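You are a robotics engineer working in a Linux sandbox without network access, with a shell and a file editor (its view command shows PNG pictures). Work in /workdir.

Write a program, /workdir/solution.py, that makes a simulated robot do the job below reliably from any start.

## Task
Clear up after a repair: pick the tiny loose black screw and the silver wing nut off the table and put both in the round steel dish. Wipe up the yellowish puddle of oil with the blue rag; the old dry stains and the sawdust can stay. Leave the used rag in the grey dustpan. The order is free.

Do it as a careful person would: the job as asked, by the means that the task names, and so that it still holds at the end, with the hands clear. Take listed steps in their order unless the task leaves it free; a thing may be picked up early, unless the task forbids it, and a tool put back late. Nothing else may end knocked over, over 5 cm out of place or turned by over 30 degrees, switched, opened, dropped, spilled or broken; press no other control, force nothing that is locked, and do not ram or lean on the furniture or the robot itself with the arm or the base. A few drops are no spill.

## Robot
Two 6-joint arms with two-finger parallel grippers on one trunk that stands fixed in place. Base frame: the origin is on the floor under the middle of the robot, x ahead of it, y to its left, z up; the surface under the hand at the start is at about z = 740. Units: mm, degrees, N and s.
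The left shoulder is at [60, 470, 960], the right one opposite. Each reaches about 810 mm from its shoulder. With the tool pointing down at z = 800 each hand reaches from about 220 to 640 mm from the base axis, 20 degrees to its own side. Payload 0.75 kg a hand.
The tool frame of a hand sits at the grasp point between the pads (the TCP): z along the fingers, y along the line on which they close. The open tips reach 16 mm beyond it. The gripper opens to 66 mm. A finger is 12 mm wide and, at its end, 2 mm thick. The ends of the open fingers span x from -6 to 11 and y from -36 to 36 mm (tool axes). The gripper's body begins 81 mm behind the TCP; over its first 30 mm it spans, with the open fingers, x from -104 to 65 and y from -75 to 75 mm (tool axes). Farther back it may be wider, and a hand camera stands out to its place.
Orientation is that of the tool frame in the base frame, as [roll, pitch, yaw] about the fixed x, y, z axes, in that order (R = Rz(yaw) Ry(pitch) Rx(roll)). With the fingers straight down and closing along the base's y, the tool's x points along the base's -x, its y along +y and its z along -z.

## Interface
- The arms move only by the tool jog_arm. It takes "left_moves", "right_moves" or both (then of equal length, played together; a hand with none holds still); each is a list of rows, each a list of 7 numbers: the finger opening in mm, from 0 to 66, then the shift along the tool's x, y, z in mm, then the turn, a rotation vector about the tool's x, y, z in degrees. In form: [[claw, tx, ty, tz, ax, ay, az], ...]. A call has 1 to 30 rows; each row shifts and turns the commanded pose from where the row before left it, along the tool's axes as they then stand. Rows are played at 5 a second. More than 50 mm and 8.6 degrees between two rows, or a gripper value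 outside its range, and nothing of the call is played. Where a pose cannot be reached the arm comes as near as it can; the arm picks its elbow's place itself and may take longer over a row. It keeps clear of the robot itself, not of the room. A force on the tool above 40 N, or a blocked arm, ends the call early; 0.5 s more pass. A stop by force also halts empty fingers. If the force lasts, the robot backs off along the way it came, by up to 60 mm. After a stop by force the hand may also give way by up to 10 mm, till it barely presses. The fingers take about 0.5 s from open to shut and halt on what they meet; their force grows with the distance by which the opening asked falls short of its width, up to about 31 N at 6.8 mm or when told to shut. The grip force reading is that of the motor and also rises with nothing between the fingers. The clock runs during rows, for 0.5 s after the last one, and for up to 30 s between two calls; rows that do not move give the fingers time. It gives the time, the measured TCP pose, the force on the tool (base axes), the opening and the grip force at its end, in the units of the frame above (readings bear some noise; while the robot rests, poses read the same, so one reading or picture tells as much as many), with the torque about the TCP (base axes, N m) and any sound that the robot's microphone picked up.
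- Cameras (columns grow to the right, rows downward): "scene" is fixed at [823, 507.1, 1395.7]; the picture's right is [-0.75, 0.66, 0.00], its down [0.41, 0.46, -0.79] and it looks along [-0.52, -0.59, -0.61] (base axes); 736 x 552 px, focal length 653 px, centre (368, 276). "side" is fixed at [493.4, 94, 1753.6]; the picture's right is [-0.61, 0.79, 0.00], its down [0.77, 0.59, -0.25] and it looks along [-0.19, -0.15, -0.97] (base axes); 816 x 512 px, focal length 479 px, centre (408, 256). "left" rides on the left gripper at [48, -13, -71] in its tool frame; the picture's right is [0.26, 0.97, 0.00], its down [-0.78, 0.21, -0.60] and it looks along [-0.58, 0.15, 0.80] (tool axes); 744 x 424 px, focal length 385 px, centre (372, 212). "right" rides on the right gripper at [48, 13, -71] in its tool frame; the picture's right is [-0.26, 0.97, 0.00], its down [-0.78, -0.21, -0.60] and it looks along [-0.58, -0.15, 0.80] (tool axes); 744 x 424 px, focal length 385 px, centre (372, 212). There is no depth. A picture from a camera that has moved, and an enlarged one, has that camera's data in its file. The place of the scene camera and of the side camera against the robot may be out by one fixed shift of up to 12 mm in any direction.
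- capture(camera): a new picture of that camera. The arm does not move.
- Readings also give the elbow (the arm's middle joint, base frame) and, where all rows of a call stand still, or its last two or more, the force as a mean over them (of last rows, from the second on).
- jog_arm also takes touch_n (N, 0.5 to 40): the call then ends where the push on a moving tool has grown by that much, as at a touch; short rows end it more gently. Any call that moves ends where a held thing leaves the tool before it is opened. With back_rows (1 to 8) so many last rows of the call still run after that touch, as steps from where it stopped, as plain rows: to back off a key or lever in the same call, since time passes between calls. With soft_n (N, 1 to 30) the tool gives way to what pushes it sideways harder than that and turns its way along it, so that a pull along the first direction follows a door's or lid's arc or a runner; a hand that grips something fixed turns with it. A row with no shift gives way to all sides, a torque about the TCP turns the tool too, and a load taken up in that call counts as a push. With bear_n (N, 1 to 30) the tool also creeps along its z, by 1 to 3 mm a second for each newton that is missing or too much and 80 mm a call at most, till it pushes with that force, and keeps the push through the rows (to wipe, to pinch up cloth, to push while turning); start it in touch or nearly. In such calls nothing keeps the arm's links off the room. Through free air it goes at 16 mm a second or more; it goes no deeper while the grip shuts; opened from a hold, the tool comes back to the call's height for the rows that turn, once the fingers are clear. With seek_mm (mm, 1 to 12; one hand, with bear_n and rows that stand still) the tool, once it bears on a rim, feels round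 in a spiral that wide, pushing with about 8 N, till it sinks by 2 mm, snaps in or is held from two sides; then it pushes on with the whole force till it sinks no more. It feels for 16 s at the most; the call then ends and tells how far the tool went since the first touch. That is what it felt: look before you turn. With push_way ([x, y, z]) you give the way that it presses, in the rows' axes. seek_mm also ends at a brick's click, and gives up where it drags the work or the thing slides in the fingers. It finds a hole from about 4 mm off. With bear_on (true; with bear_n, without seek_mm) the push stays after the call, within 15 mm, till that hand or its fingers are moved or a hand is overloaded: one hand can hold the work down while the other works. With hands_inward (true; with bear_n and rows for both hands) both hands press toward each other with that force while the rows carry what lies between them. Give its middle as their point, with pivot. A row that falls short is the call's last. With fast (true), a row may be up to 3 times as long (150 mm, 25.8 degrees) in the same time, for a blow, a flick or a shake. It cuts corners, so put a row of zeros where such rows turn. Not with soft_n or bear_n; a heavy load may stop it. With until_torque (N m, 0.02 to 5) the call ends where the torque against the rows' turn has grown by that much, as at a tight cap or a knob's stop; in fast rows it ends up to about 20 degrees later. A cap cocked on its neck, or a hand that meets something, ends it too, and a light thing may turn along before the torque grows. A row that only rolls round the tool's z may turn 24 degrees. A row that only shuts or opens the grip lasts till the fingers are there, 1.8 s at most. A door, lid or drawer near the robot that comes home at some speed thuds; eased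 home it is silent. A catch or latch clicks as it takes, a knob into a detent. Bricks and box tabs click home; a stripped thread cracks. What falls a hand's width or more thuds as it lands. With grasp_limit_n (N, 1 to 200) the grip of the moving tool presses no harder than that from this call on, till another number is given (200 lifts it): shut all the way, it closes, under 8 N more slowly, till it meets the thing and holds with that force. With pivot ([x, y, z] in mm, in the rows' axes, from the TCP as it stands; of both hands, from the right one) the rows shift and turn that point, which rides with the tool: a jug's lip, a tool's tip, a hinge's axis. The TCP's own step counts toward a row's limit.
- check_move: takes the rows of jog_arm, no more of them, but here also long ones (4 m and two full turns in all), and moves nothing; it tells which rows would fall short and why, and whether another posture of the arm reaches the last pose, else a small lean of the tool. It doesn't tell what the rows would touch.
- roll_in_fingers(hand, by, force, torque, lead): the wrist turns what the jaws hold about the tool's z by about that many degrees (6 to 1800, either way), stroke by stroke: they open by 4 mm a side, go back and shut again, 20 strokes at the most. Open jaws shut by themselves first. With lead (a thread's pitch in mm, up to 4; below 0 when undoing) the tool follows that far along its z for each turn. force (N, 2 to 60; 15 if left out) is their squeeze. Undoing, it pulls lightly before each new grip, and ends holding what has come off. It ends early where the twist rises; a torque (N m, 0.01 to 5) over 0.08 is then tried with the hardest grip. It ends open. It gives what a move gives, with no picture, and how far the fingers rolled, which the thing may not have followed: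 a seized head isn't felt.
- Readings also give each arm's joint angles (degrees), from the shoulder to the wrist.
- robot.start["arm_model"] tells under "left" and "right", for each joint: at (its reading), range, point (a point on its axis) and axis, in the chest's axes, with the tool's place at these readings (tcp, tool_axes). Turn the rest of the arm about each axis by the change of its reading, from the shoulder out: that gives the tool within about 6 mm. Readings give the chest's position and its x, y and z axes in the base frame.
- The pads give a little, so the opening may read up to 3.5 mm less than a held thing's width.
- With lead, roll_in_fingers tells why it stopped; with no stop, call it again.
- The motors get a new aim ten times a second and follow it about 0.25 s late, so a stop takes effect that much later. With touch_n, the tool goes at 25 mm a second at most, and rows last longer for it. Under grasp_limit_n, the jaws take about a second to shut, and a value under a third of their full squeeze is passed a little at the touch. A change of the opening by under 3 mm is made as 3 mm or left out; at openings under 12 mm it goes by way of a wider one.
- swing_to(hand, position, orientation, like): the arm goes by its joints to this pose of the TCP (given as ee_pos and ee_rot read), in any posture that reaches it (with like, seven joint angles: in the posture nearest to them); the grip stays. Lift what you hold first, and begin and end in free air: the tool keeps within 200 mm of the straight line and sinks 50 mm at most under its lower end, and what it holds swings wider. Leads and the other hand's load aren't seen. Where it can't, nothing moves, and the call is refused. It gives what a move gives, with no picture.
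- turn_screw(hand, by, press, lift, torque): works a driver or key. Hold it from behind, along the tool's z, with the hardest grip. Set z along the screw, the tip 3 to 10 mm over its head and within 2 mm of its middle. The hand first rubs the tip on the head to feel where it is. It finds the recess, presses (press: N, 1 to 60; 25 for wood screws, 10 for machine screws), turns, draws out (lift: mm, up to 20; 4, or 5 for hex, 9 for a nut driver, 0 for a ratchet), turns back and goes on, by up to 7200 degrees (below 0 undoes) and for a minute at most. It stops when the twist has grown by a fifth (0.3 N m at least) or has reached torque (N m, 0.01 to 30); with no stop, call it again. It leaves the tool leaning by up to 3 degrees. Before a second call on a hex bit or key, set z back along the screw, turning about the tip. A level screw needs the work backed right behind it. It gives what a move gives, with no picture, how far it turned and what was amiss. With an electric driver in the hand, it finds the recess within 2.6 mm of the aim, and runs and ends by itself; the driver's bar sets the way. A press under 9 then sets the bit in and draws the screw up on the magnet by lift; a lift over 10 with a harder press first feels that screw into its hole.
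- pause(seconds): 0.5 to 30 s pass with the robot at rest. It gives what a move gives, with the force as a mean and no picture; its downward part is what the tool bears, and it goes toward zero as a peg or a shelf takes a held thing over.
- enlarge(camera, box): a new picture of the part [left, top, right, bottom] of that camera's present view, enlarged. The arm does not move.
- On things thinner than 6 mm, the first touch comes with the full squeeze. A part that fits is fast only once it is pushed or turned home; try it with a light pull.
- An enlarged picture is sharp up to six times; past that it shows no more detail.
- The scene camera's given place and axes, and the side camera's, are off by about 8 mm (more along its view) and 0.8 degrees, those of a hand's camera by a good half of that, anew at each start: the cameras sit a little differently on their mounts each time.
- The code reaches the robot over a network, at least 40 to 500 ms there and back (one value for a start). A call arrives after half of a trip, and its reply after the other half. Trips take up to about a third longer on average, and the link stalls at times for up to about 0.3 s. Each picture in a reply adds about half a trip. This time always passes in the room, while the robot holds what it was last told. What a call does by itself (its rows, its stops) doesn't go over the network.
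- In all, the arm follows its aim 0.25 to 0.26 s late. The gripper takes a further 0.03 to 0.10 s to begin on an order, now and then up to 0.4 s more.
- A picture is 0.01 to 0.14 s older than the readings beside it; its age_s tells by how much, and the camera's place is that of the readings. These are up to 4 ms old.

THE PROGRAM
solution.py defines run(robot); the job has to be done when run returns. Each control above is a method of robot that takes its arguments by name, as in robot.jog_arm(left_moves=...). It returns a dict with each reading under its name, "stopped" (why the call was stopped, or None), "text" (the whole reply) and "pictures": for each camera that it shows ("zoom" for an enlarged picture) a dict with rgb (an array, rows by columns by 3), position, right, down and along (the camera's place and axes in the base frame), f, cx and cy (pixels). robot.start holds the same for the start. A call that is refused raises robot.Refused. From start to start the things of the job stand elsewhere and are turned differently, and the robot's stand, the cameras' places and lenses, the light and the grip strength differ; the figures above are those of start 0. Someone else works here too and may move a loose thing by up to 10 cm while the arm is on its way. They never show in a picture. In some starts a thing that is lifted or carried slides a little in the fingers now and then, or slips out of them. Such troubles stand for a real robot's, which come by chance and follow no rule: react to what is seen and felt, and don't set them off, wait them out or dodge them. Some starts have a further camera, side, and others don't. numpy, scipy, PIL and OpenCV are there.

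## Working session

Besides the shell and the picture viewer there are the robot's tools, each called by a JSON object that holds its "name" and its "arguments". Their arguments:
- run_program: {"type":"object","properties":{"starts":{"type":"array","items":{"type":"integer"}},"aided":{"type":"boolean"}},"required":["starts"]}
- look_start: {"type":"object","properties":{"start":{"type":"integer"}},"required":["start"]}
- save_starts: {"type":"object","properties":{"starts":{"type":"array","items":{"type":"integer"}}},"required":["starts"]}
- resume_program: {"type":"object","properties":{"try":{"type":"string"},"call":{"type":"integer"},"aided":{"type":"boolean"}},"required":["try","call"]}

Start 0 reads:
clock: 0.0
left_ee_pos: [345.7, 75.1, 966.3]
left_ee_rot: [179.3, -0.5, 179.9]
left_contact_force: [-0.9, -0.3, -0.2]
left_ft_torque: [-0.03, -0.03, 0.04]
left_finger_gap: 66.0
left_gripper_force: 0.0
left_joint angles: [54.1, 27.7, 0.0, 68.4, 0.1, 84.8, 54.0]
left_elbow: [173.0, 314.1, 1198.1]
right_ee_pos: [376.5, -296.0, 994.9]
right_ee_rot: [-179.7, -0.6, -180.0]
right_contact_force: [-0.4, -0.5, -0.5]
right_ft_torque: [-0.01, -0.06, 0.01]
right_finger_gap: 66.0
right_gripper_force: 0.1
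right_joint angles: [28.7, 2.1, 0.0, 100.1, 0.1, 78.5, 28.6]
right_elbow: [121.9, -436.1, 1258.1]
chest position: [0.1, 0.0, 960.0]
chest axes: [[1.0, -0.0002, 0.0], [0.0002, 1.0, 0.0], [0.0, 0.0, 1.0]]
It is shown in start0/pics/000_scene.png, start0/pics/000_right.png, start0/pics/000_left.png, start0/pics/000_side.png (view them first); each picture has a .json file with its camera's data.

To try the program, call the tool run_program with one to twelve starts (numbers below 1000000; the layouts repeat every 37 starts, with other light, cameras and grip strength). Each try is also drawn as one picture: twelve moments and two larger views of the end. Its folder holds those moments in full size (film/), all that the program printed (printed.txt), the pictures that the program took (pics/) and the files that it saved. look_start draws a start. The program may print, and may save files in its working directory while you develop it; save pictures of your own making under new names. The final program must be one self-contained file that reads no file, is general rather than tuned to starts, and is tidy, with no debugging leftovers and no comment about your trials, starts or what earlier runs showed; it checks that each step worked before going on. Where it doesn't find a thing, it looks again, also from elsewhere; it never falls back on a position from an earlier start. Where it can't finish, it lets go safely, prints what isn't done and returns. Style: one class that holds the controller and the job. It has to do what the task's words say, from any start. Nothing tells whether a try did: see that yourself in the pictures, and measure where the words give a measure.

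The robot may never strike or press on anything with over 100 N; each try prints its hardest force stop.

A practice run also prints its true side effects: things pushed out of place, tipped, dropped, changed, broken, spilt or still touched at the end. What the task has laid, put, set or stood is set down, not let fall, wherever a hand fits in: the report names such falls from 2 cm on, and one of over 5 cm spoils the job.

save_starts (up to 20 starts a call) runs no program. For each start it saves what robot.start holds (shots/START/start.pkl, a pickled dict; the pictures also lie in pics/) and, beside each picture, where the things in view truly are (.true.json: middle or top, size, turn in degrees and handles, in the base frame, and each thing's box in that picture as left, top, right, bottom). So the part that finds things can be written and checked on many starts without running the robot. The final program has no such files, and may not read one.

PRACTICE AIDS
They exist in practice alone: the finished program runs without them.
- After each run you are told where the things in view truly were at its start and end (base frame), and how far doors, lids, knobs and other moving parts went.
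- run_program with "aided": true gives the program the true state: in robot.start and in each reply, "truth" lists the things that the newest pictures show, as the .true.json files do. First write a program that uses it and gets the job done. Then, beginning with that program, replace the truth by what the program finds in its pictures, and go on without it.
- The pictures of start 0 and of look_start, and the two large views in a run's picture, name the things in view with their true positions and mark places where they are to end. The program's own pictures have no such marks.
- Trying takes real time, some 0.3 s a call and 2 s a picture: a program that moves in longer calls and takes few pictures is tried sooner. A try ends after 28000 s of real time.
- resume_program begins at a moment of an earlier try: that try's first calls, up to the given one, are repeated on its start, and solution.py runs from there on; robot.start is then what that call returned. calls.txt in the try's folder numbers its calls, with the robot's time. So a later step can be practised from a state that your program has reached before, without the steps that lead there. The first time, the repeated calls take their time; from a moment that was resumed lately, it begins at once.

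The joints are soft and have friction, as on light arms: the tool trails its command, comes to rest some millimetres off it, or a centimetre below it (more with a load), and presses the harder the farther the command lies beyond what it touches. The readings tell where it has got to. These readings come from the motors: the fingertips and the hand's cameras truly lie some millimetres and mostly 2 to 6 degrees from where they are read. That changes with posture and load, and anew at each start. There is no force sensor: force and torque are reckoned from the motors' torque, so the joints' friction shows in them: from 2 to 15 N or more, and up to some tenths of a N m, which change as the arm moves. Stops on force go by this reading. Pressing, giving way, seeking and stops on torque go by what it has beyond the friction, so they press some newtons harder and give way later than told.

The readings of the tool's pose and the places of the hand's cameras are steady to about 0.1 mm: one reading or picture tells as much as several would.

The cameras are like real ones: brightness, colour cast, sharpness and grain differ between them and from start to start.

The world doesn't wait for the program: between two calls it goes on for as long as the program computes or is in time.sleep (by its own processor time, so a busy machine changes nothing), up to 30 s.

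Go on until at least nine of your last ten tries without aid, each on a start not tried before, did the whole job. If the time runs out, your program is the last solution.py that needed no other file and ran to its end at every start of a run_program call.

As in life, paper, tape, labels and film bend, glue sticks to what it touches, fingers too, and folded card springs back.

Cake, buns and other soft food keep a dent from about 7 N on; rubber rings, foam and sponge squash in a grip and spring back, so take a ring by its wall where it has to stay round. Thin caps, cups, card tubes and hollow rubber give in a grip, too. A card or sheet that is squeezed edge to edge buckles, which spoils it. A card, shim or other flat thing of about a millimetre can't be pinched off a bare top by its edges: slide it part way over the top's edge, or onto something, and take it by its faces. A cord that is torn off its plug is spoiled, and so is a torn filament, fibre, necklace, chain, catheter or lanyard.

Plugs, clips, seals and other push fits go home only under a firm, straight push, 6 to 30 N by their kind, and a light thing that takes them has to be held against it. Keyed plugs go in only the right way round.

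```bash
cd /workdir; ls -laR . | head -50; cat start0/pics/*.json; nproc; python3 -c "import cv2, scipy, numpy; print(cv2.__version__, scipy.__version__, numpy.__version__)"
```

```text
.:
total 16
drwxr-xr-x  4 agent agent 4096 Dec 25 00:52 .
drwxr-xr-x 22 root  root  4096 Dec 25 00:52 ..
drwxr-xr-x  2 agent agent 4096 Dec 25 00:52 pics
drwxr-xr-x  3 agent agent 4096 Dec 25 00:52 start0

./pics:
total 8
drwxr-xr-x 2 agent agent 4096 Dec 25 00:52 .
drwxr-xr-x 4 agent agent 4096 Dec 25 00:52 ..

./start0:
total 12
drwxr-xr-x 3 agent agent 4096 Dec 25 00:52 .
drwxr-xr-x 4 agent agent 4096 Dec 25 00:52 ..
drwxr-xr-x 2 agent agent 4096 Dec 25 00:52 pics

./start0/pics:
total 2000
drwxr-xr-x 2 agent agent   4096 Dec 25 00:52 .
drwxr-xr-x 3 agent agent   4096 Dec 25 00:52 ..
-rw-r--r-- 1 agent agent    193 Jan  1  1970 000_left.json
-rw-r--r-- 1 agent agent 439003 Jan  1  1970 000_left.png
-rw-r--r-- 1 agent agent    199 Jan  1  1970 000_right.json
-rw-r--r-- 1 agent agent 420613 Jan  1  1970 000_right.png
-rw-r--r-- 1 agent agent    195 Jan  1  1970 000_scene.json
-rw-r--r-- 1 agent agent 582000 Jan  1  1970 000_scene.png
-rw-r--r-- 1 agent agent    194 Jan  1  1970 000_side.json
-rw-r--r-- 1 agent agent 571967 Jan  1  1970 000_side.png
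{"position": [298.9, 60.8, 1037.8], "right": [-0.2547, 0.967, 0.0128], "down": [0.7815, 0.198, 0.5916], "along": [0.5694, 0.1607, -0.8062], "f": 384.6, "cx": 372.0, "cy": 212.0, "age_s": 0.054}{"position": [329.1, -282.9, 1066.1], "right": [0.2556, 0.9668, -0.0088], "down": [0.7822, -0.2014, 0.5895], "along": [0.5682, -0.1575, -0.8077], "f": 384.6, "cx": 372.0, "cy": 212.0, "age_s": 0.032}{"position": [823.0, 507.1, 1395.7], "right": [-0.7488, 0.6628, 0.0], "down": [0.4059, 0.4586, -0.7905], "along": [-0.524, -0.5919, -0.6124], "f": 653.4, "cx": 368.0, "cy": 276.0, "age_s": 0.066}{"position": [493.4, 94.0, 1753.6], "right": [-0.6126, 0.7904, 0.0], "down": [0.7662, 0.5939, -0.2455], "along": [-0.194, -0.1504, -0.9694], "f": 478.7, "cx": 408.0, "cy": 256.0, "age_s": 0.061}2
4.12.0 1.16.1 2.3.5
```

View /workdir/start0/pics/000_scene.png

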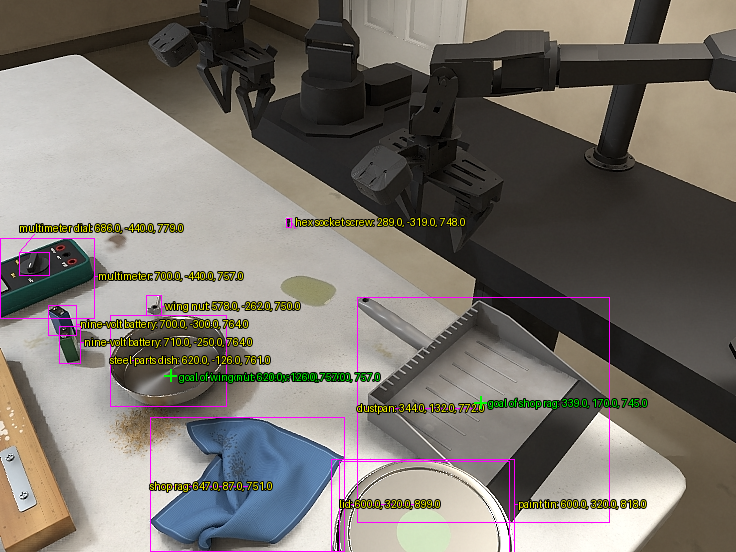

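View /workdir/start0/pics/000_side.png

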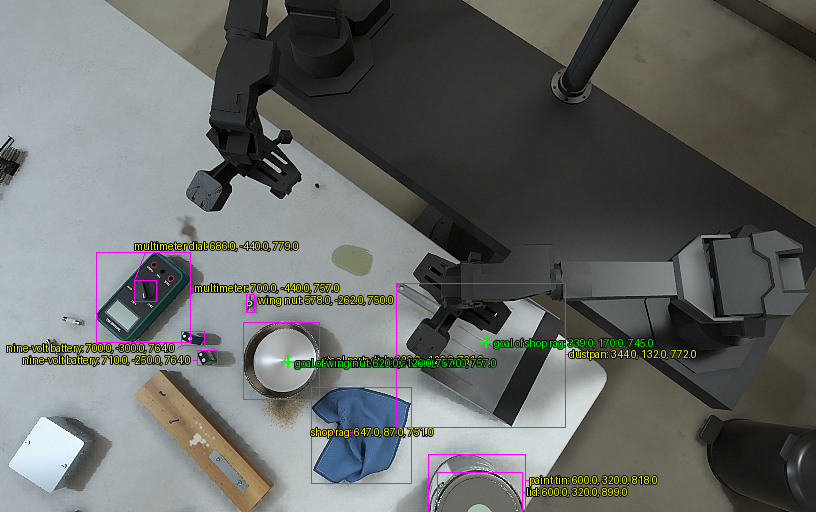

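View /workdir/start0/pics/000_left.png

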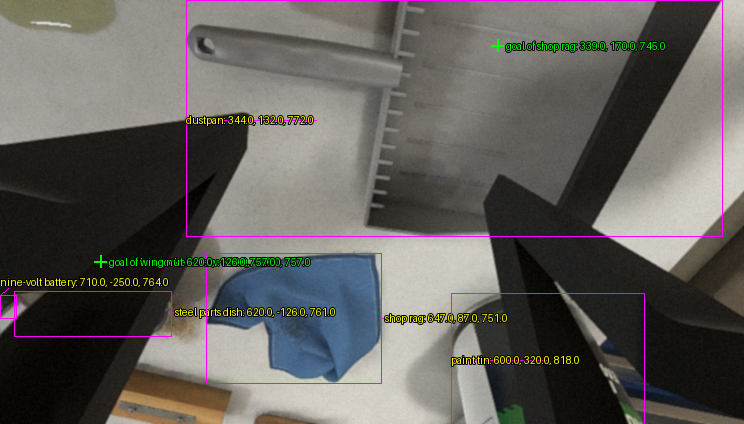

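View /workdir/start0/pics/000_right.png

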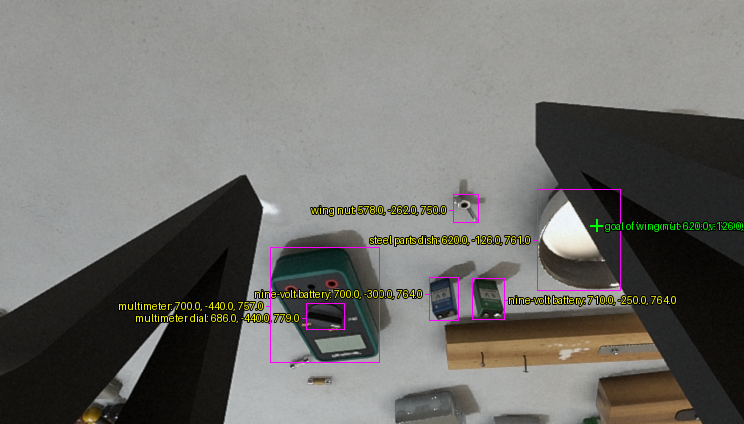

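{"name": "save_starts", "arguments": {"starts": [0,1,2,3,4,5,6,7,8,9,10,11,12,13,14,15,16,17,18,19]}}

```text
shots/0: start.pkl, pics/000_scene.true.json, pics/000_right.true.json, pics/000_left.true.json, pics/000_side.true.json
shots/1: start.pkl, pics/000_scene.true.json, pics/000_right.true.json, pics/000_left.true.json, pics/000_side.true.json
shots/2: start.pkl, pics/000_scene.true.json, pics/000_right.true.json, pics/000_left.true.json, pics/000_side.true.json
shots/3: start.pkl, pics/000_scene.true.json, pics/000_right.true.json, pics/000_left.true.json, pics/000_side.true.json
shots/4: start.pkl, pics/000_scene.true.json, pics/000_right.true.json, pics/000_left.true.json, pics/000_side.true.json
shots/5: start.pkl, pics/000_scene.true.json, pics/000_right.true.json, pics/000_left.true.json, pics/000_side.true.json
shots/6: start.pkl, pics/000_scene.true.json, pics/000_right.true.json, pics/000_left.true.json, pics/000_side.true.json
shots/7: start.pkl, pics/000_scene.true.json, pics/000_right.true.json, pics/000_left.true.json, pics/000_side.true.json
shots/8: start.pkl, pics/000_scene.true.json, pics/000_right.true.json, pics/000_left.true.json, pics/000_side.true.json
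shots/9: start.pkl, pics/000_scene.true.json, pics/000_right.true.json, pics/000_left.true.json, pics/000_side.true.json
shots/10: start.pkl, pics/000_scene.true.json, pics/000_right.true.json, pics/000_left.true.json, pics/000_side.true.json
shots/11: start.pkl, pics/000_scene.true.json, pics/000_right.true.json, pics/000_left.true.json, pics/000_side.true.json
shots/12: start.pkl, pics/000_scene.true.json, pics/000_right.true.json, pics/000_left.true.json, pics/000_side.true.json
shots/13: start.pkl, pics/000_scene.true.json, pics/000_right.true.json, pics/000_left.true.json, pics/000_side.true.json
shots/14: start.pkl, pics/000_scene.true.json, pics/000_right.true.json, pics/000_left.true.json, pics/000_side.true.json
shots/15: start.pkl, pics/000_scene.true.json, pics/000_right.true.json, pics/000_left.true.json, pics/000_side.true.json
shots/16: start.pkl, pics/000_scene.true.json, pics/000_right.true.json, pics/000_left.true.json, pics/000_side.true.json
shots/17: start.pkl, pics/000_scene.true.json, pics/000_right.true.json, pics/000_left.true.json, pics/000_side.true.json
shots/18: start.pkl, pics/000_scene.true.json, pics/000_right.true.json, pics/000_left.true.json, pics/000_side.true.json
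shots/19: start.pkl, pics/000_scene.true.json, pics/000_right.true.json, pics/000_left.true.json, pics/000_side.true.json
```

```bash
cd /workdir; ls -R shots/0 shots/1; cat shots/0/pics/000_scene.true.json; echo; python3 -c "
import pickle
s=pickle.load(open('shots/0/start.pkl','rb'))
for k,v in s.items():
    if k=='pictures':
        for c,p in v.items(): print(c,{a:(b.shape if a=='rgb' else b) for a,b in p.items()})
    else: print(k,repr(v))
"
```

```text
shots/0:
pics
start.pkl

shots/0/pics:
000_left.json
000_left.png
000_left.true.json
000_right.json
000_right.png
000_right.true.json
000_scene.json
000_scene.png
000_scene.true.json
000_side.json
000_side.png
000_side.true.json

shots/1:
pics
start.pkl

shots/1/pics:
000_left.json
000_left.png
000_left.true.json
000_right.json
000_right.png
000_right.true.json
000_scene.json
000_scene.png
000_scene.true.json
000_side.json
000_side.png
000_side.true.json
{"time_s": 0.0, "things": [{"name": "hex socket screw", "centre": [289.0, -319.0, 748.0], "size": [8.0, 8.0, 16.0], "yaw": -25.0, "tilt": 0, "foot_top_z": [740.0, 755.0], "box": [286, 218, 291, 227]}, {"name": "steel parts dish", "centre": [620.0, -126.0, 761.0], "size": [150.0, 146.0, 42.0], "yaw": -108.0, "tilt": 0, "foot_top_z": [740.0, 782.0], "box": [110, 315, 226, 406]}, {"name": "wing nut", "centre": [578.0, -262.0, 750.0], "size": [38.0, 12.0, 19.0], "yaw": -148.0, "tilt": 0, "foot_top_z": [740.0, 759.0], "box": [146, 295, 161, 315]}, {"name": "shop rag", "centre": [647.0, 87.0, 751.0], "corners": [[747.0, 54.0, 741.0], [658.0, 167.0, 744.0], [529.0, 130.0, 741.0], [614.0, -15.0, 749.0]], "top_z": 778.0, "own_corners": [[675.0, 114.0, 741.0], [747.0, 54.0, 741.0], [656.0, -22.0, 765.0], [529.0, 130.0, 741.0]], "lies_open": 0.54, "box": [150, 417, 344, 551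]}, {"name": "dustpan", "top": [339.0, 170.0, 745.0], "size": [143.0, 202.0], "yaw": 97.0}, {"name": "dustpan", "centre": [344.0, 132.0, 772.0], "size": [343.0, 245.0, 64.0], "yaw": 97.0, "tilt": 0, "foot_top_z": [740.0, 804.0], "handles": [[359.0, 15.0, 789.0]], "box": [357, 297, 609, 522]}, {"name": "lid", "centre": [600.0, 320.0, 899.0], "size": [147.0, 147.0, 4.0], "yaw": -90.0, "tilt": 0, "foot_top_z": [898.0, 901.0], "box": [339, 461, 509, 552]}, {"name": "paint tin", "centre": [600.0, 320.0, 818.0], "size": [148.0, 148.0, 157.0], "yaw": -90.0, "tilt": 0, "foot_top_z": [740.0, 897.0], "box": [331, 459, 514, 552]}, {"name": "nine-volt battery", "centre": [700.0, -300.0, 764.0], "size": [26.0, 17.0, 48.0], "yaw": -76.0, "tilt": 0, "foot_top_z": [740.0, 788.0], "box": [48, 305, 76, 335]}, {"name": "multimeter dial", "centre": [686.0, -440.0, 779.0], "moves": "turns", "axis": [0.0, 0.0, -1.0], "pivot": [686.0, -440.0, 774.0], "now": -60.0, "shut_open": [-60.0, 60.0], "box": [19, 252, 49, 275]}, {"name": "nine-volt battery", "centre": [710.0, -250.0, 764.0], "size": [26.0, 17.0, 48.0], "yaw": -111.0, "tilt": 0, "foot_top_z": [740.0, 788.0], "box": [59, 326, 80, 363]}, {"name": "multimeter", "centre": [700.0, -440.0, 757.0], "size": [90.0, 178.0, 34.0], "yaw": -90.0, "tilt": 0, "foot_top_z": [740.0, 774.0], "box": [0, 238, 94, 318]}]}
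stopped None
text 'clock: 0.0\nleft_ee_pos: [345.7, 75.1, 966.3]\nleft_ee_rot: [179.3, -0.5, 179.9]\nleft_contact_force: [-0.9, -0.3, -0.2]\nleft_ft_torque: [-0.03, -0.03, 0.04]\nleft_finger_gap: 66.0\nleft_gripper_force: 0.0\nleft_joint angles: [54.1, 27.7, 0.0, 68.4, 0.1, 84.8, 54.0]\nleft_elbow: [173.0, 314.1, 1198.1]\nright_ee_pos: [376.5, -296.0, 994.9]\nright_ee_rot: [-179.7, -0.6, -180.0]\nright_contact_force: [-0.4, -0.5, -0.5]\nright_ft_torque: [-0.01, -0.06, 0.01]\nright_finger_gap: 66.0\nright_gripper_force: 0.1\nright_joint angles: [28.7, 2.1, 0.0, 100.1, 0.1, 78.5, 28.6]\nright_elbow: [121.9, -436.1, 1258.1]\nchest position: [0.1, 0.0, 960.0]\nchest axes: [[1.0, -0.0002, 0.0], [0.0002, 1.0, 0.0], [0.0, 0.0, 1.0]]'
clock 0.0
left_ee_pos [345.7, 75.1, 966.3]
left_ee_rot [179.3, -0.5, 179.9]
left_contact_force [-0.9, -0.3, -0.2]
left_ft_torque [-0.03, -0.03, 0.04]
left_finger_gap 66.0
left_gripper_force 0.0
left_joint angles [54.1, 27.7, 0.0, 68.4, 0.1, 84.8, 54.0]
left_elbow [173.0, 314.1, 1198.1]
right_ee_pos [376.5, -296.0, 994.9]
right_ee_rot [-179.7, -0.6, -180.0]
right_contact_force [-0.4, -0.5, -0.5]
right_ft_torque [-0.01, -0.06, 0.01]
right_finger_gap 66.0
right_gripper_force 0.1
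right_joint angles [28.7, 2.1, 0.0, 100.1, 0.1, 78.5, 28.6]
right_elbow [121.9, -436.1, 1258.1]
chest position [0.1, 0.0, 960.0]
chest axes [[1.0, -0.0002, 0.0], [0.0002, 1.0, 0.0], [0.0, 0.0, 1.0]]
scene {'position': array([ 823. ,  507.1, 1395.7]), 'right': array([-0.7488,  0.6628,  0.    ]), 'down': array([ 0.4059,  0.4586, -0.7905]), 'along': array([-0.524 , -0.5919, -0.6124]), 'f': 653.4, 'cx': 368.0, 'cy': 276.0, 'age_s': 0.066, 'rgb': (552, 736, 3)}
right {'position': array([ 329.1, -282.9, 1066.1]), 'right': array([ 0.2556,  0.9668, -0.0088]), 'down': array([ 0.7822, -0.2014,  0.5895]), 'along': array([ 0.5682, -0.1575, -0.8077]), 'f': 384.6, 'cx': 372.0, 'cy': 212.0, 'age_s': 0.032, 'rgb': (424, 744, 3)}
left {'position': array([ 298.9,   60.8, 1037.8]), 'right': array([-0.2547,  0.967 ,  0.0128]), 'down': array([0.7815, 0.198 , 0.5916]), 'along': array([ 0.5694,  0.1607, -0.8062]), 'f': 384.6, 'cx': 372.0, 'cy': 212.0, 'age_s': 0.054, 'rgb': (424, 744, 3)}
side {'position': array([ 493.4,   94. , 1753.6]), 'right': array([-0.6126,  0.7904,  0.    ]), 'down': array([ 0.7662,  0.5939, -0.2455]), 'along': array([-0.194 , -0.1504, -0.9694]), 'f': 478.7, 'cx': 408.0, 'cy': 256.0, 'age_s': 0.061, 'rgb': (512, 816, 3)}
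arm_model {'left': {'at': [54.1, 27.71, 0.0, 68.39, 0.07, 84.8, 53.99], 'range': [[-175.0, 175.0], [-104.0, 70.0], [0.0, 0.0], [2.0, 178.0], [-175.0, 175.0], [-105.0, 126.0], [-175.0, 175.0]], 'point': [[60.0, 470.0, -48.1], [60.0, 470.0, 0.0], [60.0, 470.0, 0.0], [172.7, 314.3, 237.9], [289.4, 153.2, 216.6], [347.7, 72.7, 206.0], [346.6, 73.9, 101.3]], 'axis': [[0.0, 0.0, -1.0], [0.81, 0.5864, 0.0], [0.0, 0.0, 0.0], [0.81, 0.5864, 0.0], [-0.5831, 0.8054, 0.1063], [0.8099, 0.5865, -0.0012], [0.0102, -0.012, 0.9999]], 'slides': [False, False, False, False, False, False, False], 'tcp': [345.7, 75.1, 6.3], 'tool_axes': [[-1.0, 0.0008, 0.0094], [0.001, 0.9999, 0.012], [-0.0094, 0.012, -0.9999]]}, 'right': {'at': [28.74, 2.07, 0.0, 100.09, 0.09, 78.54, 28.61], 'range': [[-175.0, 175.0], [-104.0, 70.0], [0.0, 0.0], [2.0, 178.0], [-175.0, 175.0], [-105.0, 126.0], [-175.0, 175.0]], 'point': [[60.0, -470.0, -48.0], [60.0, -470.0, 0.0], [60.0, -470.0, 0.0], [121.7, -436.2, 297.7], [293.1, -342.2, 255.5], [378.8, -295.2, 234.5], [377.6, -295.6, 129.7]], 'axis': [[0.0, 0.0, 1.0], [-0.4809, 0.8768, 0.0], [0.0, 0.0, 0.0], [-0.4809, 0.8768, 0.0], [0.8571, 0.4701, -0.2106], [-0.4806, 0.877, 0.0016], [-0.0114, -0.0045, -0.9999]], 'slides': [False, False, False, False, False, False, False], 'tcp': [376.6, -296.0, 34.8], 'tool_axes': [[-0.9999, -0.0011, 0.0107], [-0.0011, 1.0, -0.0045], [-0.0106, -0.0045, -0.9999]]}}
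```

```bash
cd /workdir; mkdir -p dev view; cat > dev/mont.py <<'E'
import sys, pickle, numpy as np, cv2, json, os
def load(s): return pickle.load(open(f'/workdir/shots/{s}/start.pkl','rb'))
def montage(ims, cols, out, scale=1.0):
    h=max(i.shape[0] for i in ims); w=max(i.shape[1] for i in ims)
    rows=(len(ims)+cols-1)//cols
    M=np.zeros((rows*h,cols*w,3),np.uint8)
    for k,i in enumerate(ims):
        M[(k//cols)*h:(k//cols)*h+i.shape[0],(k%cols)*w:(k%cols)*w+i.shape[1]]=i
    if scale!=1: M=cv2.resize(M,None,fx=scale,fy=scale,interpolation=cv2.INTER_AREA)
    cv2.imwrite(out,M[...,::-1])
if __name__=='__main__':
    cam=sys.argv[1]; ss=[int(a) for a in sys.argv[3:]]
    ims=[]
    for s in ss:
        p=load(s)['pictures']
        im=p[cam]['rgb'].copy() if cam in p else np.zeros((100,100,3),np.uint8)
        cv2.putText(im,str(s),(10,30),0,1,(255,0,0),2); ims.append(im)
    montage(ims,2,sys.argv[2])
E
python3 dev/mont.py scene view/a.png 0 1 2 3 4 5;python3 dev/mont.py scene view/b.png 6 7 8 9 10 11
python3 - <<'E'
import json,pickle
for s in range(20):
    st=pickle.load(open(f'/workdir/shots/{s}/start.pkl','rb'))
    T={}
    for c in st['pictures']:
        for t in json.load(open(f'/workdir/shots/{s}/pics/000_{c}.true.json'))['things']:
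            T.setdefault(t['name']+('_top' if 'top' in t else ''),t)
    print(s,list(st['pictures']),st['left_ee_pos'],st['right_ee_pos'],st['chest position'],st['pictures']['scene']['position'])
    for n,t in T.items(): print('    ',n,t.get('centre',t.get('top')),t.get('size'),t.get('yaw'),t.get('tilt'))
E
```

```text
0 ['scene', 'right', 'left', 'side'] [345.7, 75.1, 966.3] [376.5, -296.0, 994.9] [0.1, 0.0, 960.0] [ 823.   507.1 1395.7]
     hex socket screw [289.0, -319.0, 748.0] [8.0, 8.0, 16.0] -25.0 0
     steel parts dish [620.0, -126.0, 761.0] [150.0, 146.0, 42.0] -108.0 0
     wing nut [578.0, -262.0, 750.0] [38.0, 12.0, 19.0] -148.0 0
     shop rag [647.0, 87.0, 751.0] None None None
     dustpan_top [339.0, 170.0, 745.0] [143.0, 202.0] 97.0 None
     dustpan [344.0, 132.0, 772.0] [343.0, 245.0, 64.0] 97.0 0
     lid [600.0, 320.0, 899.0] [147.0, 147.0, 4.0] -90.0 0
     paint tin [600.0, 320.0, 818.0] [148.0, 148.0, 157.0] -90.0 0
     nine-volt battery [700.0, -300.0, 764.0] [26.0, 17.0, 48.0] -76.0 0
     multimeter dial [686.0, -440.0, 779.0] None None None
     multimeter [700.0, -440.0, 757.0] [90.0, 178.0, 34.0] -90.0 0
1 ['scene', 'right', 'left', 'side'] [409.5, 323.7, 1016.8] [287.5, -35.5, 1042.9] [0.1, -0.2, 960.1] [1208.6  -52.8 1117.4]
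     hex socket screw [352.0, -138.0, 748.0] [8.0, 8.0, 16.0] -180.0 0
     steel parts dish [594.0, 54.0, 761.0] [150.0, 146.0, 42.0] 90.0 0
     wing nut [474.0, -9.0, 750.0] [38.0, 12.0, 19.0] 8.0 0
     shop rag [647.0, 287.0, 751.0] None None None
     dustpan_top [343.0, 386.0, 745.0] [143.0, 202.0] -103.0 None
     dustpan [352.0, 423.0, 772.0] [343.0, 245.0, 64.0] -103.0 0
     lid [600.0, 520.0, 899.0] [147.0, 147.0, 4.0] -90.0 0
     paint tin [600.0, 520.0, 818.0] [148.0, 148.0, 157.0] -90.0 0
2 ['scene', 'right', 'left', 'side'] [454.9, 308.1, 1006.4] [271.8, -101.5, 1068.8] [-0.1, 0.0, 960.1] [1115.4 -115.9 1112.8]
     hex socket screw [282.0, -156.0, 748.0] [8.0, 8.0, 16.0] -123.0 0
     steel parts dish [507.0, 18.0, 761.0] [150.0, 146.0, 42.0] 18.0 0
     wing nut [371.0, -86.0, 750.0] [38.0, 12.0, 19.0] 90.0 0
     shop rag [597.0, 237.0, 751.0] None None None
     dustpan_top [330.0, 340.0, 745.0] [143.0, 202.0] 90.0 None
     lid [550.0, 470.0, 899.0] [147.0, 147.0, 4.0] -90.0 0
     paint tin [550.0, 470.0, 818.0] [148.0, 148.0, 157.0] -90.0 0
     dustpan [330.0, 302.0, 772.0] [343.0, 245.0, 64.0] 90.0 0
     degreaser bottle [730.0, 500.0, 875.0] [111.0, 58.0, 270.0] 160.0 0
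     wire brush [822.0, 331.0, 754.0] [266.0, 30.0, 40.0] -94.0 83
3 ['scene', 'right', 'left', 'side'] [337.4, 105.9, 997.9] [327.1, -135.9, 1058.1] [0.1, 0.1, 960.0] [ 958.7 -518.8 1076.1]
     hex socket screw [251.0, -250.0, 748.0] [8.0, 8.0, 16.0] -19.0 0
     steel parts dish [552.0, -73.0, 761.0] [150.0, 146.0, 42.0] -104.0 0
     wing nut [439.0, -81.0, 750.0] [38.0, 12.0, 19.0] -86.0 0
     shop rag [597.0, 137.0, 751.0] None None None
     dustpan_top [320.0, 249.0, 745.0] [143.0, 202.0] -87.0 None
     dustpan [318.0, 287.0, 772.0] [343.0, 245.0, 64.0] -87.0 0
     lid [550.0, 370.0, 899.0] [147.0, 147.0, 4.0] -90.0 0
     paint tin [550.0, 370.0, 818.0] [148.0, 148.0, 157.0] -90.0 0
     nine-volt battery [660.0, -200.0, 764.0] [26.0, 17.0, 48.0] -111.0 0
4 ['scene', 'right', 'left', 'side'] [351.7, 225.8, 1066.8] [348.0, -63.9, 1030.7] [-0.0, -0.1, 960.0] [ 977.6 -411.7 1175.1]
     hex socket screw [398.0, -139.0, 748.0] [8.0, 8.0, 16.0] 177.0 0
     steel parts dish [627.0, 67.0, 761.0] [150.0, 146.0, 42.0] -77.0 0
     wing nut [451.0, -78.0, 750.0] [38.0, 12.0, 19.0] -151.0 0
     shop rag [597.0, 287.0, 751.0] None None None
     dustpan_top [321.0, 342.0, 745.0] [143.0, 202.0] 90.0 None
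     dustpan [321.0, 304.0, 772.0] [343.0, 245.0, 64.0] 90.0 0
     lid [550.0, 520.0, 899.0] [147.0, 147.0, 4.0] -90.0 0
     nine-volt battery [650.0, -100.0, 764.0] [26.0, 17.0, 48.0] -76.0 0
     multimeter dial [636.0, -240.0, 779.0] None None None
     multimeter [650.0, -240.0, 757.0] [90.0, 178.0, 34.0] -90.0 0
     paint tin [550.0, 520.0, 818.0] [148.0, 148.0, 157.0] -90.0 0
5 ['scene', 'right', 'left', 'side'] [332.1, 123.4, 1007.0] [372.3, -191.3, 1032.3] [-0.1, -0.0, 960.0] [1087.1 -151.2 1237.3]
     hex socket screw [304.0, -262.0, 748.0] [8.0, 8.0, 16.0] 131.0 0
     steel parts dish [507.0, -26.0, 761.0] [150.0, 146.0, 42.0] -177.0 0
     wing nut [396.0, -158.0, 750.0] [38.0, 12.0, 19.0] 120.0 0
     shop rag [597.0, 187.0, 751.0] None None None
     dustpan_top [330.0, 290.0, 745.0] [143.0, 202.0] 90.0 None
     dustpan [330.0, 252.0, 772.0] [343.0, 245.0, 64.0] 90.0 0
     lid [550.0, 420.0, 899.0] [147.0, 147.0, 4.0] -90.0 0
     nine-volt battery [650.0, -200.0, 764.0] [26.0, 17.0, 48.0] -76.0 0
     multimeter dial [636.0, -340.0, 779.0] None None None
     multimeter [650.0, -340.0, 757.0] [90.0, 178.0, 34.0] -90.0 0
     paint tin [550.0, 420.0, 818.0] [148.0, 148.0, 157.0] -90.0 0
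6 ['scene', 'right', 'left', 'side'] [328.7, 132.2, 993.2] [344.0, -82.4, 966.8] [0.0, -0.0, 959.9] [1194.3  -86.7 1166.3]
     hex socket screw [444.0, -165.0, 748.0] [8.0, 8.0, 16.0] 158.0 0
     steel parts dish [582.0, -126.0, 761.0] [150.0, 146.0, 42.0] -90.0 0
     wing nut [398.0, -81.0, 750.0] [38.0, 12.0, 19.0] 135.0 0
     shop rag [647.0, 237.0, 751.0] None None None
     dustpan_top [380.0, 340.0, 745.0] [143.0, 202.0] 90.0 None
     dustpan [380.0, 302.0, 772.0] [343.0, 245.0, 64.0] 90.0 0
     nine-volt battery [700.0, -150.0, 764.0] [26.0, 17.0, 48.0] -76.0 0
     lid [600.0, 470.0, 899.0] [147.0, 147.0, 4.0] -90.0 0
     multimeter dial [686.0, -290.0, 779.0] None None None
7 ['scene', 'right', 'left', 'side'] [266.1, 114.5, 1084.4] [395.9, -469.6, 1036.6] [-0.1, 0.1, 960.1] [1056.5   91.2 1377.2]
     hex socket screw [237.0, -233.0, 748.0] [8.0, 8.0, 16.0] -100.0 0
     steel parts dish [534.0, -18.0, 761.0] [150.0, 146.0, 42.0] -178.0 0
     wing nut [419.0, -72.0, 750.0] [38.0, 12.0, 19.0] -9.0 0
     shop rag [597.0, 237.0, 751.0] None None None
     dustpan_top [302.0, 282.0, 745.0] [143.0, 202.0] 92.0 None
     dustpan [303.0, 244.0, 772.0] [343.0, 245.0, 64.0] 92.0 0
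     multimeter dial [636.0, -290.0, 779.0] None None None
     multimeter [650.0, -290.0, 757.0] [90.0, 178.0, 34.0] -90.0 0
8 ['scene', 'right', 'left', 'side'] [395.3, 267.9, 1054.1] [344.5, -81.0, 997.3] [0.1, -0.1, 959.9] [1035.5   21.2 1330.6]
     hex socket screw [423.0, -186.0, 748.0] [8.0, 8.0, 16.0] -31.0 0
     steel parts dish [509.0, 13.0, 761.0] [150.0, 146.0, 42.0] 99.0 0
     wing nut [460.0, -109.0, 750.0] [38.0, 12.0, 19.0] 173.0 0
     shop rag [597.0, 237.0, 751.0] None None None
     dustpan_top [330.0, 340.0, 745.0] [143.0, 202.0] 90.0 None
     lid [550.0, 470.0, 899.0] [147.0, 147.0, 4.0] -90.0 0
     dustpan [330.0, 302.0, 772.0] [343.0, 245.0, 64.0] 90.0 0
     paint tin [550.0, 470.0, 818.0] [148.0, 148.0, 157.0] -90.0 0
     nine-volt battery [650.0, -150.0, 764.0] [26.0, 17.0, 48.0] -76.0 0
     multimeter dial [636.0, -290.0, 779.0] None None None
     multimeter [650.0, -290.0, 757.0] [90.0, 178.0, 34.0] -90.0 0
9 ['scene', 'right', 'left', 'side'] [382.4, 224.0, 1034.9] [344.5, -80.2, 1004.8] [0.0, 0.1, 960.1] [1247.2  196.3 1121.1]
     hex socket screw [472.0, -167.0, 748.0] [8.0, 8.0, 16.0] -46.0 0
     steel parts dish [642.0, 76.0, 761.0] [150.0, 146.0, 42.0] 90.0 0
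     wing nut [575.0, -72.0, 750.0] [38.0, 12.0, 19.0] -179.0 0
     shop rag [647.0, 287.0, 751.0] None None None
     dustpan_top [331.0, 412.0, 745.0] [143.0, 202.0] -101.0 None
     dustpan [338.0, 449.0, 772.0] [343.0, 245.0, 64.0] -101.0 0
     lid [600.0, 520.0, 899.0] [147.0, 147.0, 4.0] -90.0 0
     nine-volt battery [700.0, -100.0, 764.0] [26.0, 17.0, 48.0] -76.0 0
     paint tin [600.0, 520.0, 818.0] [148.0, 148.0, 157.0] -90.0 0
     multimeter dial [686.0, -240.0, 779.0] None None None
10 ['scene', 'right', 'left', 'side'] [429.6, 356.4, 1065.5] [350.4, -51.5, 1003.0] [-0.2, -0.2, 960.0] [ 876.1  -85.2 1583.3]
     hex socket screw [321.0, -179.0, 748.0] [8.0, 8.0, 16.0] -50.0 0
     steel parts dish [530.0, 50.0, 761.0] [150.0, 146.0, 42.0] -90.0 0
     wing nut [424.0, 23.0, 750.0] [38.0, 12.0, 19.0] -145.0 0
     shop rag [597.0, 287.0, 751.0] None None None
     dustpan_top [327.0, 373.0, 745.0] [143.0, 202.0] -94.0 None
     lid [550.0, 520.0, 899.0] [147.0, 147.0, 4.0] -90.0 0
     dustpan [330.0, 411.0, 772.0] [343.0, 245.0, 64.0] -94.0 0
     paint tin [550.0, 520.0, 818.0] [148.0, 148.0, 157.0] -90.0 0
     nine-volt battery [650.0, -100.0, 764.0] [26.0, 17.0, 48.0] -76.0 0
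     degreaser bottle trigger [765.0, 537.0, 965.0] None None None
     multimeter dial [636.0, -240.0, 779.0] None None None
     degreaser bottle [730.0, 550.0, 875.0] [111.0, 58.0, 270.0] 160.0 0
     multimeter [650.0, -240.0, 757.0] [90.0, 178.0, 34.0] -90.0 0
11 ['scene', 'right', 'left', 'side'] [321.1, 149.9, 1051.5] [326.5, -137.4, 1054.0] [-0.1, 0.0, 960.0] [ 623.6 -392.8 1596.9]
     hex socket screw [270.0, -232.0, 748.0] [8.0, 8.0, 16.0] 165.0 0
     steel parts dish [495.0, 39.0, 761.0] [150.0, 146.0, 42.0] -4.0 0
     wing nut [576.0, -128.0, 750.0] [38.0, 12.0, 19.0] -130.0 0
     shop rag [597.0, 237.0, 751.0] None None None
     dustpan_top [330.0, 340.0, 745.0] [143.0, 202.0] 90.0 None
     dustpan [330.0, 302.0, 772.0] [343.0, 245.0, 64.0] 90.0 0
     lid [550.0, 470.0, 899.0] [147.0, 147.0, 4.0] -90.0 0
     nine-volt battery [650.0, -150.0, 764.0] [26.0, 17.0, 48.0] -76.0 0
     multimeter dial [636.0, -290.0, 779.0] None None None
12 ['scene', 'right', 'left', 'side'] [326.8, 136.8, 1035.5] [279.0, -78.5, 1069.6] [-0.1, 0.0, 960.0] [ 633.2 -654.5 1248.8]
     hex socket screw [360.0, -255.0, 748.0] [8.0, 8.0, 16.0] -104.0 0
     steel parts dish [493.0, -60.0, 761.0] [150.0, 146.0, 42.0] -16.0 0
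     wing nut [369.0, -106.0, 750.0] [38.0, 12.0, 19.0] 110.0 0
     shop rag [597.0, 237.0, 751.0] None None None
     dustpan_top [330.0, 340.0, 745.0] [143.0, 202.0] 90.0 None
     dustpan [330.0, 302.0, 772.0] [343.0, 245.0, 64.0] 90.0 0
     lid [550.0, 470.0, 899.0] [147.0, 147.0, 4.0] -90.0 0
13 ['scene', 'right', 'left', 'side'] [330.3, 127.3, 1029.6] [261.2, -126.3, 1078.6] [-0.0, 0.1, 960.1] [1068.9   90.6 1379.4]
     hex socket screw [279.0, -270.0, 748.0] [8.0, 8.0, 16.0] -20.0 0
     steel parts dish [534.0, -6.0, 761.0] [150.0, 146.0, 42.0] 94.0 0
     wing nut [472.0, -121.0, 750.0] [38.0, 12.0, 19.0] -171.0 0
     shop rag [647.0, 187.0, 751.0] None None None
     dustpan_top [353.0, 243.0, 745.0] [143.0, 202.0] -84.0 None
     dustpan [349.0, 280.0, 772.0] [343.0, 245.0, 64.0] -84.0 0
     lid [600.0, 420.0, 899.0] [147.0, 147.0, 4.0] -90.0 0
14 ['scene', 'right', 'left', 'side'] [362.0, 262.4, 1006.0] [349.2, -59.3, 1033.2] [0.1, 0.2, 959.8] [ 552.1 -659.  1162. ]
     hex socket screw [229.0, -139.0, 748.0] [8.0, 8.0, 16.0] -20.0 0
     steel parts dish [459.0, -109.0, 761.0] [150.0, 146.0, 42.0] -87.0 0
     wing nut [352.0, -78.0, 750.0] [38.0, 12.0, 19.0] -138.0 0
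     shop rag [597.0, 237.0, 751.0] None None None
     dustpan_top [320.0, 404.0, 745.0] [143.0, 202.0] -94.0 None
     dustpan [323.0, 442.0, 772.0] [343.0, 245.0, 64.0] -94.0 0
     lid [550.0, 470.0, 899.0] [147.0, 147.0, 4.0] -90.0 0
     paint tin [550.0, 470.0, 818.0] [148.0, 148.0, 157.0] -90.0 0
     nine-volt battery [660.0, -100.0, 764.0] [26.0, 17.0, 48.0] -111.0 0
     multimeter dial [636.0, -290.0, 779.0] None None None
15 ['scene', 'right', 'left', 'side'] [306.3, 177.9, 1065.8] [323.1, -144.3, 1014.1] [-0.0, 0.0, 959.9] [ 966.8  -10.2 1532.4]
     hex socket screw [251.0, -261.0, 748.0] [8.0, 8.0, 16.0] -145.0 0
     steel parts dish [544.0, -4.0, 761.0] [150.0, 146.0, 42.0] 177.0 0
     wing nut [474.0, -140.0, 750.0] [38.0, 12.0, 19.0] -52.0 0
     shop rag [597.0, 187.0, 751.0] None None None
     dustpan_top [322.0, 329.0, 745.0] [143.0, 202.0] 85.0 None
     dustpan [319.0, 291.0, 772.0] [343.0, 245.0, 64.0] 85.0 0
     lid [550.0, 420.0, 899.0] [147.0, 147.0, 4.0] -90.0 0
     nine-volt battery [650.0, -200.0, 764.0] [26.0, 17.0, 48.0] -76.0 0
     paint tin [550.0, 420.0, 818.0] [148.0, 148.0, 157.0] -90.0 0
     multimeter dial [636.0, -340.0, 779.0] None None None
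16 ['scene', 'right', 'left', 'side'] [430.8, 304.4, 1006.8] [347.6, -64.9, 993.7] [0.0, -0.1, 960.1] [ 990.9  403.  1505.7]
     hex socket screw [325.0, -102.0, 748.0] [8.0, 8.0, 16.0] 22.0 0
     steel parts dish [569.0, 60.0, 761.0] [150.0, 146.0, 42.0] 11.0 0
     wing nut [446.0, -74.0, 750.0] [38.0, 12.0, 19.0] -21.0 0
     shop rag [647.0, 287.0, 751.0] None None None
     dustpan_top [356.0, 421.0, 745.0] [143.0, 202.0] 75.0 None
     dustpan [346.0, 384.0, 772.0] [343.0, 245.0, 64.0] 75.0 0
     lid [600.0, 520.0, 899.0] [147.0, 147.0, 4.0] -90.0 0
     paint tin [600.0, 520.0, 818.0] [148.0, 148.0, 157.0] -90.0 0
     nine-volt battery [700.0, -100.0, 764.0] [26.0, 17.0, 48.0] -76.0 0
     multimeter dial [686.0, -240.0, 779.0] None None None
17 ['scene', 'right', 'left', 'side'] [283.0, 65.1, 1061.9] [368.3, -198.3, 1034.9] [-0.1, -0.0, 960.0] [ 404.3 -804.4 1110.7]
     hex socket screw [444.0, -286.0, 748.0] [8.0, 8.0, 16.0] -42.0 0
     steel parts dish [651.0, -120.0, 761.0] [150.0, 146.0, 42.0] 106.0 0
     wing nut [402.0, -233.0, 750.0] [38.0, 12.0, 19.0] 10.0 0
     shop rag [647.0, 87.0, 751.0] None None None
     dustpan_top [345.0, 326.0, 745.0] [143.0, 202.0] 97.0 None
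     dustpan [350.0, 288.0, 772.0] [343.0, 245.0, 64.0] 97.0 0
     lid [600.0, 320.0, 899.0] [147.0, 147.0, 4.0] -90.0 0
     nine-volt battery [710.0, -250.0, 764.0] [26.0, 17.0, 48.0] -111.0 0
18 ['scene', 'right', 'left', 'side'] [443.3, 326.1, 1012.3] [280.5, -74.6, 1063.6] [0.2, -0.1, 959.9] [ 503.4 -640.8 1384.9]
     hex socket screw [264.0, -138.0, 748.0] [8.0, 8.0, 16.0] 75.0 0
     steel parts dish [628.0, 88.0, 761.0] [150.0, 146.0, 42.0] 100.0 0
     wing nut [468.0, -42.0, 750.0] [38.0, 12.0, 19.0] 83.0 0
     shop rag [647.0, 287.0, 751.0] None None None
     dustpan_top [358.0, 407.0, 745.0] [143.0, 202.0] 74.0 None
     lid [600.0, 520.0, 899.0] [147.0, 147.0, 4.0] -90.0 0
     dustpan [347.0, 370.0, 772.0] [343.0, 245.0, 64.0] 74.0 0
     paint tin [600.0, 520.0, 818.0] [148.0, 148.0, 157.0] -90.0 0
     degreaser bottle trigger [815.0, 537.0, 965.0] None None None
     degreaser bottle [780.0, 550.0, 875.0] [111.0, 58.0, 270.0] 160.0 0
19 ['scene', 'right', 'left', 'side'] [326.4, 137.9, 1048.3] [318.5, -155.5, 1056.1] [-0.1, 0.0, 959.9] [1060.5  -46.5 1213.3]
     hex socket screw [423.0, -202.0, 748.0] [8.0, 8.0, 16.0] -156.0 0
     steel parts dish [470.0, -11.0, 761.0] [150.0, 146.0, 42.0] -3.0 0
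     wing nut [280.0, -159.0, 750.0] [38.0, 12.0, 19.0] -40.0 0
     shop rag [597.0, 187.0, 751.0] None None None
     dustpan_top [330.0, 290.0, 745.0] [143.0, 202.0] 90.0 None
     dustpan [330.0, 252.0, 772.0] [343.0, 245.0, 64.0] 90.0 0
     lid [550.0, 420.0, 899.0] [147.0, 147.0, 4.0] -90.0 0
     paint tin [550.0, 420.0, 818.0] [148.0, 148.0, 157.0] -90.0 0
     nine-volt battery [650.0, -200.0, 764.0] [26.0, 17.0, 48.0] -76.0 0
```

View /workdir/view/a.png

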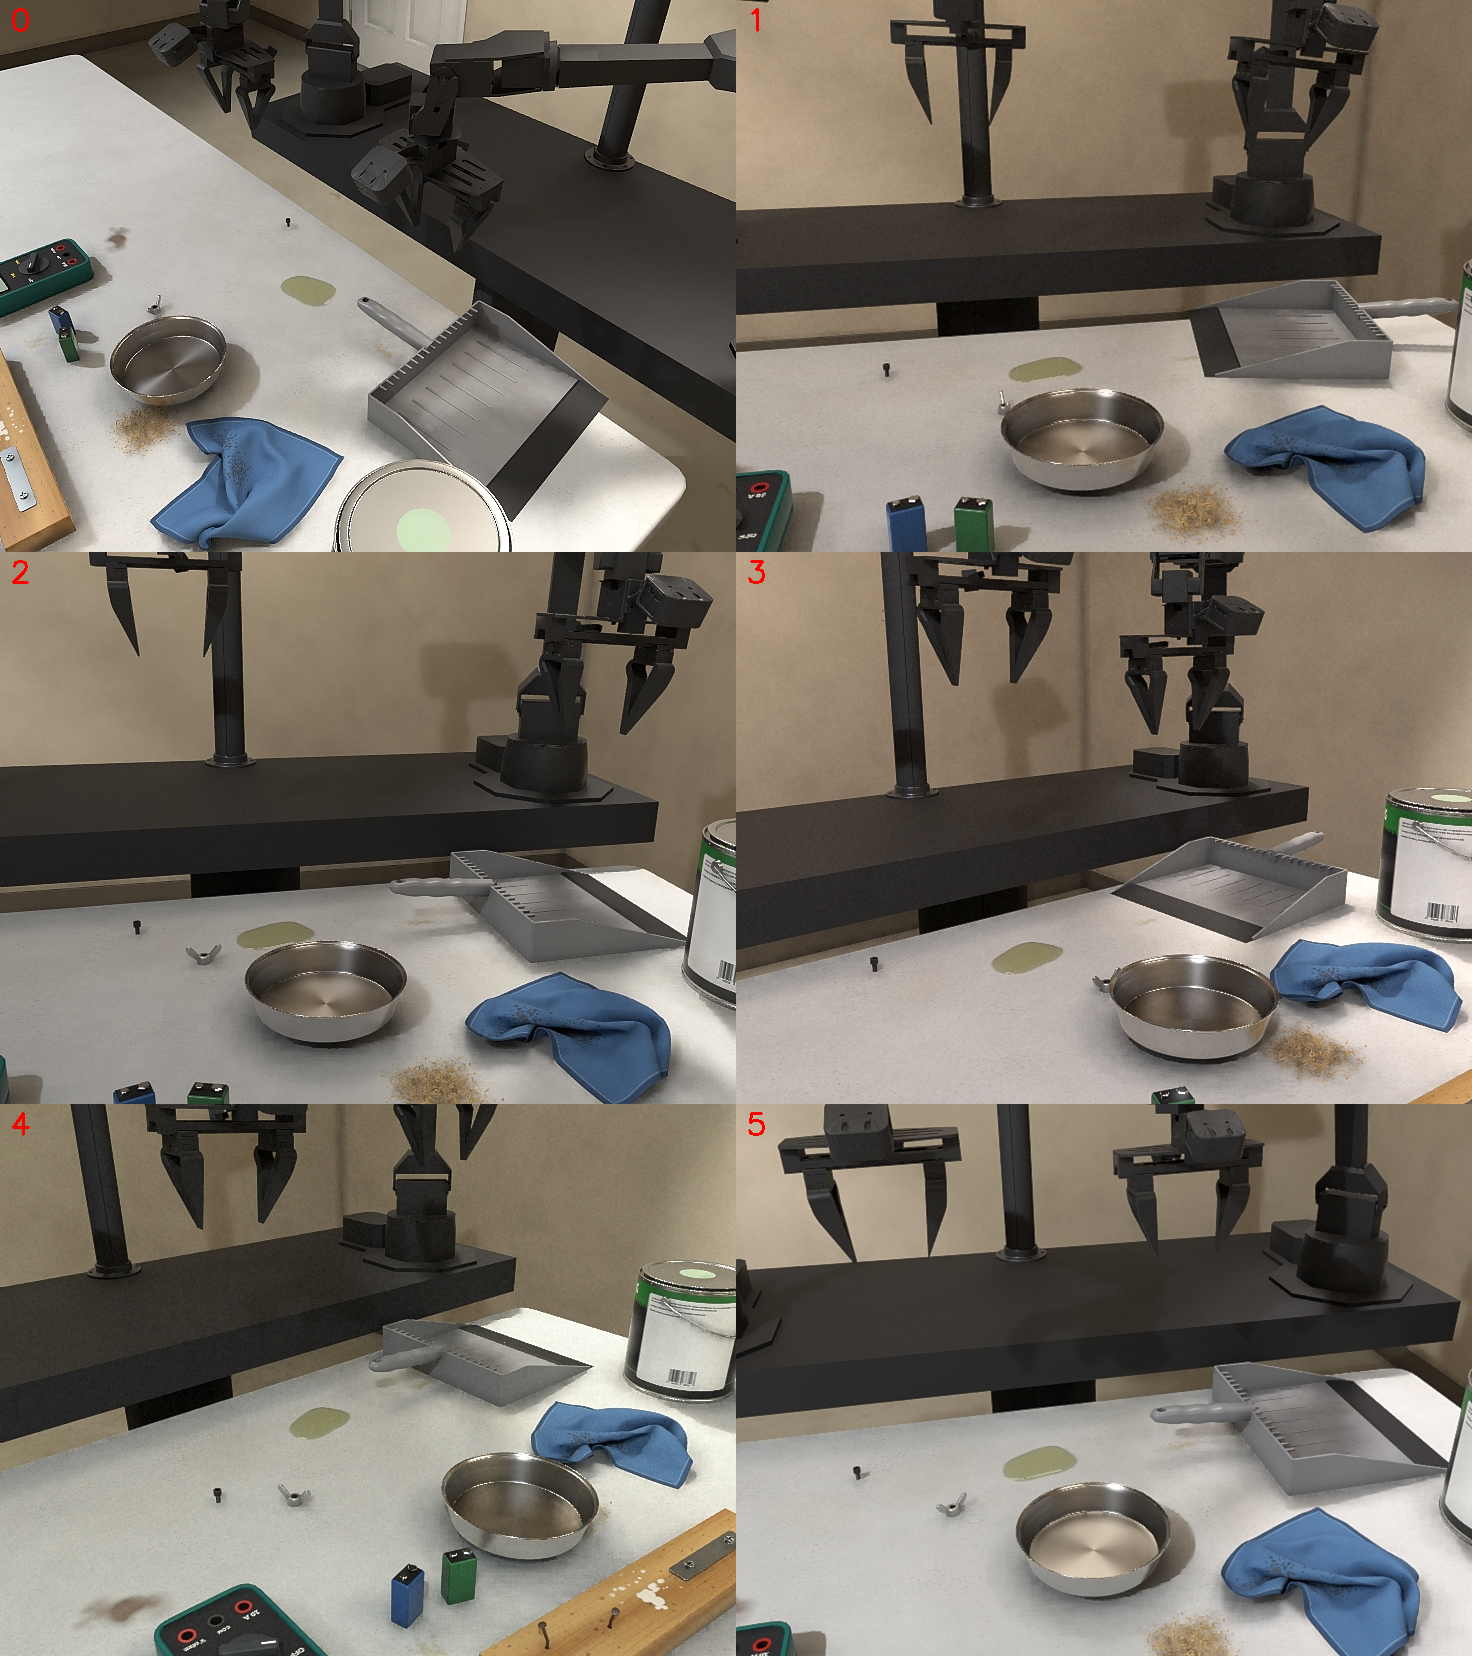

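```bash
cd /workdir; python3 dev/mont.py side view/c.png 0 1 2 3 4 5; python3 dev/mont.py scene view/b.png 6 11 12 14 17 18;  python3 dev/mont.py right view/d.png 1 2 3 4 5 6
```

```text
(no output)
```

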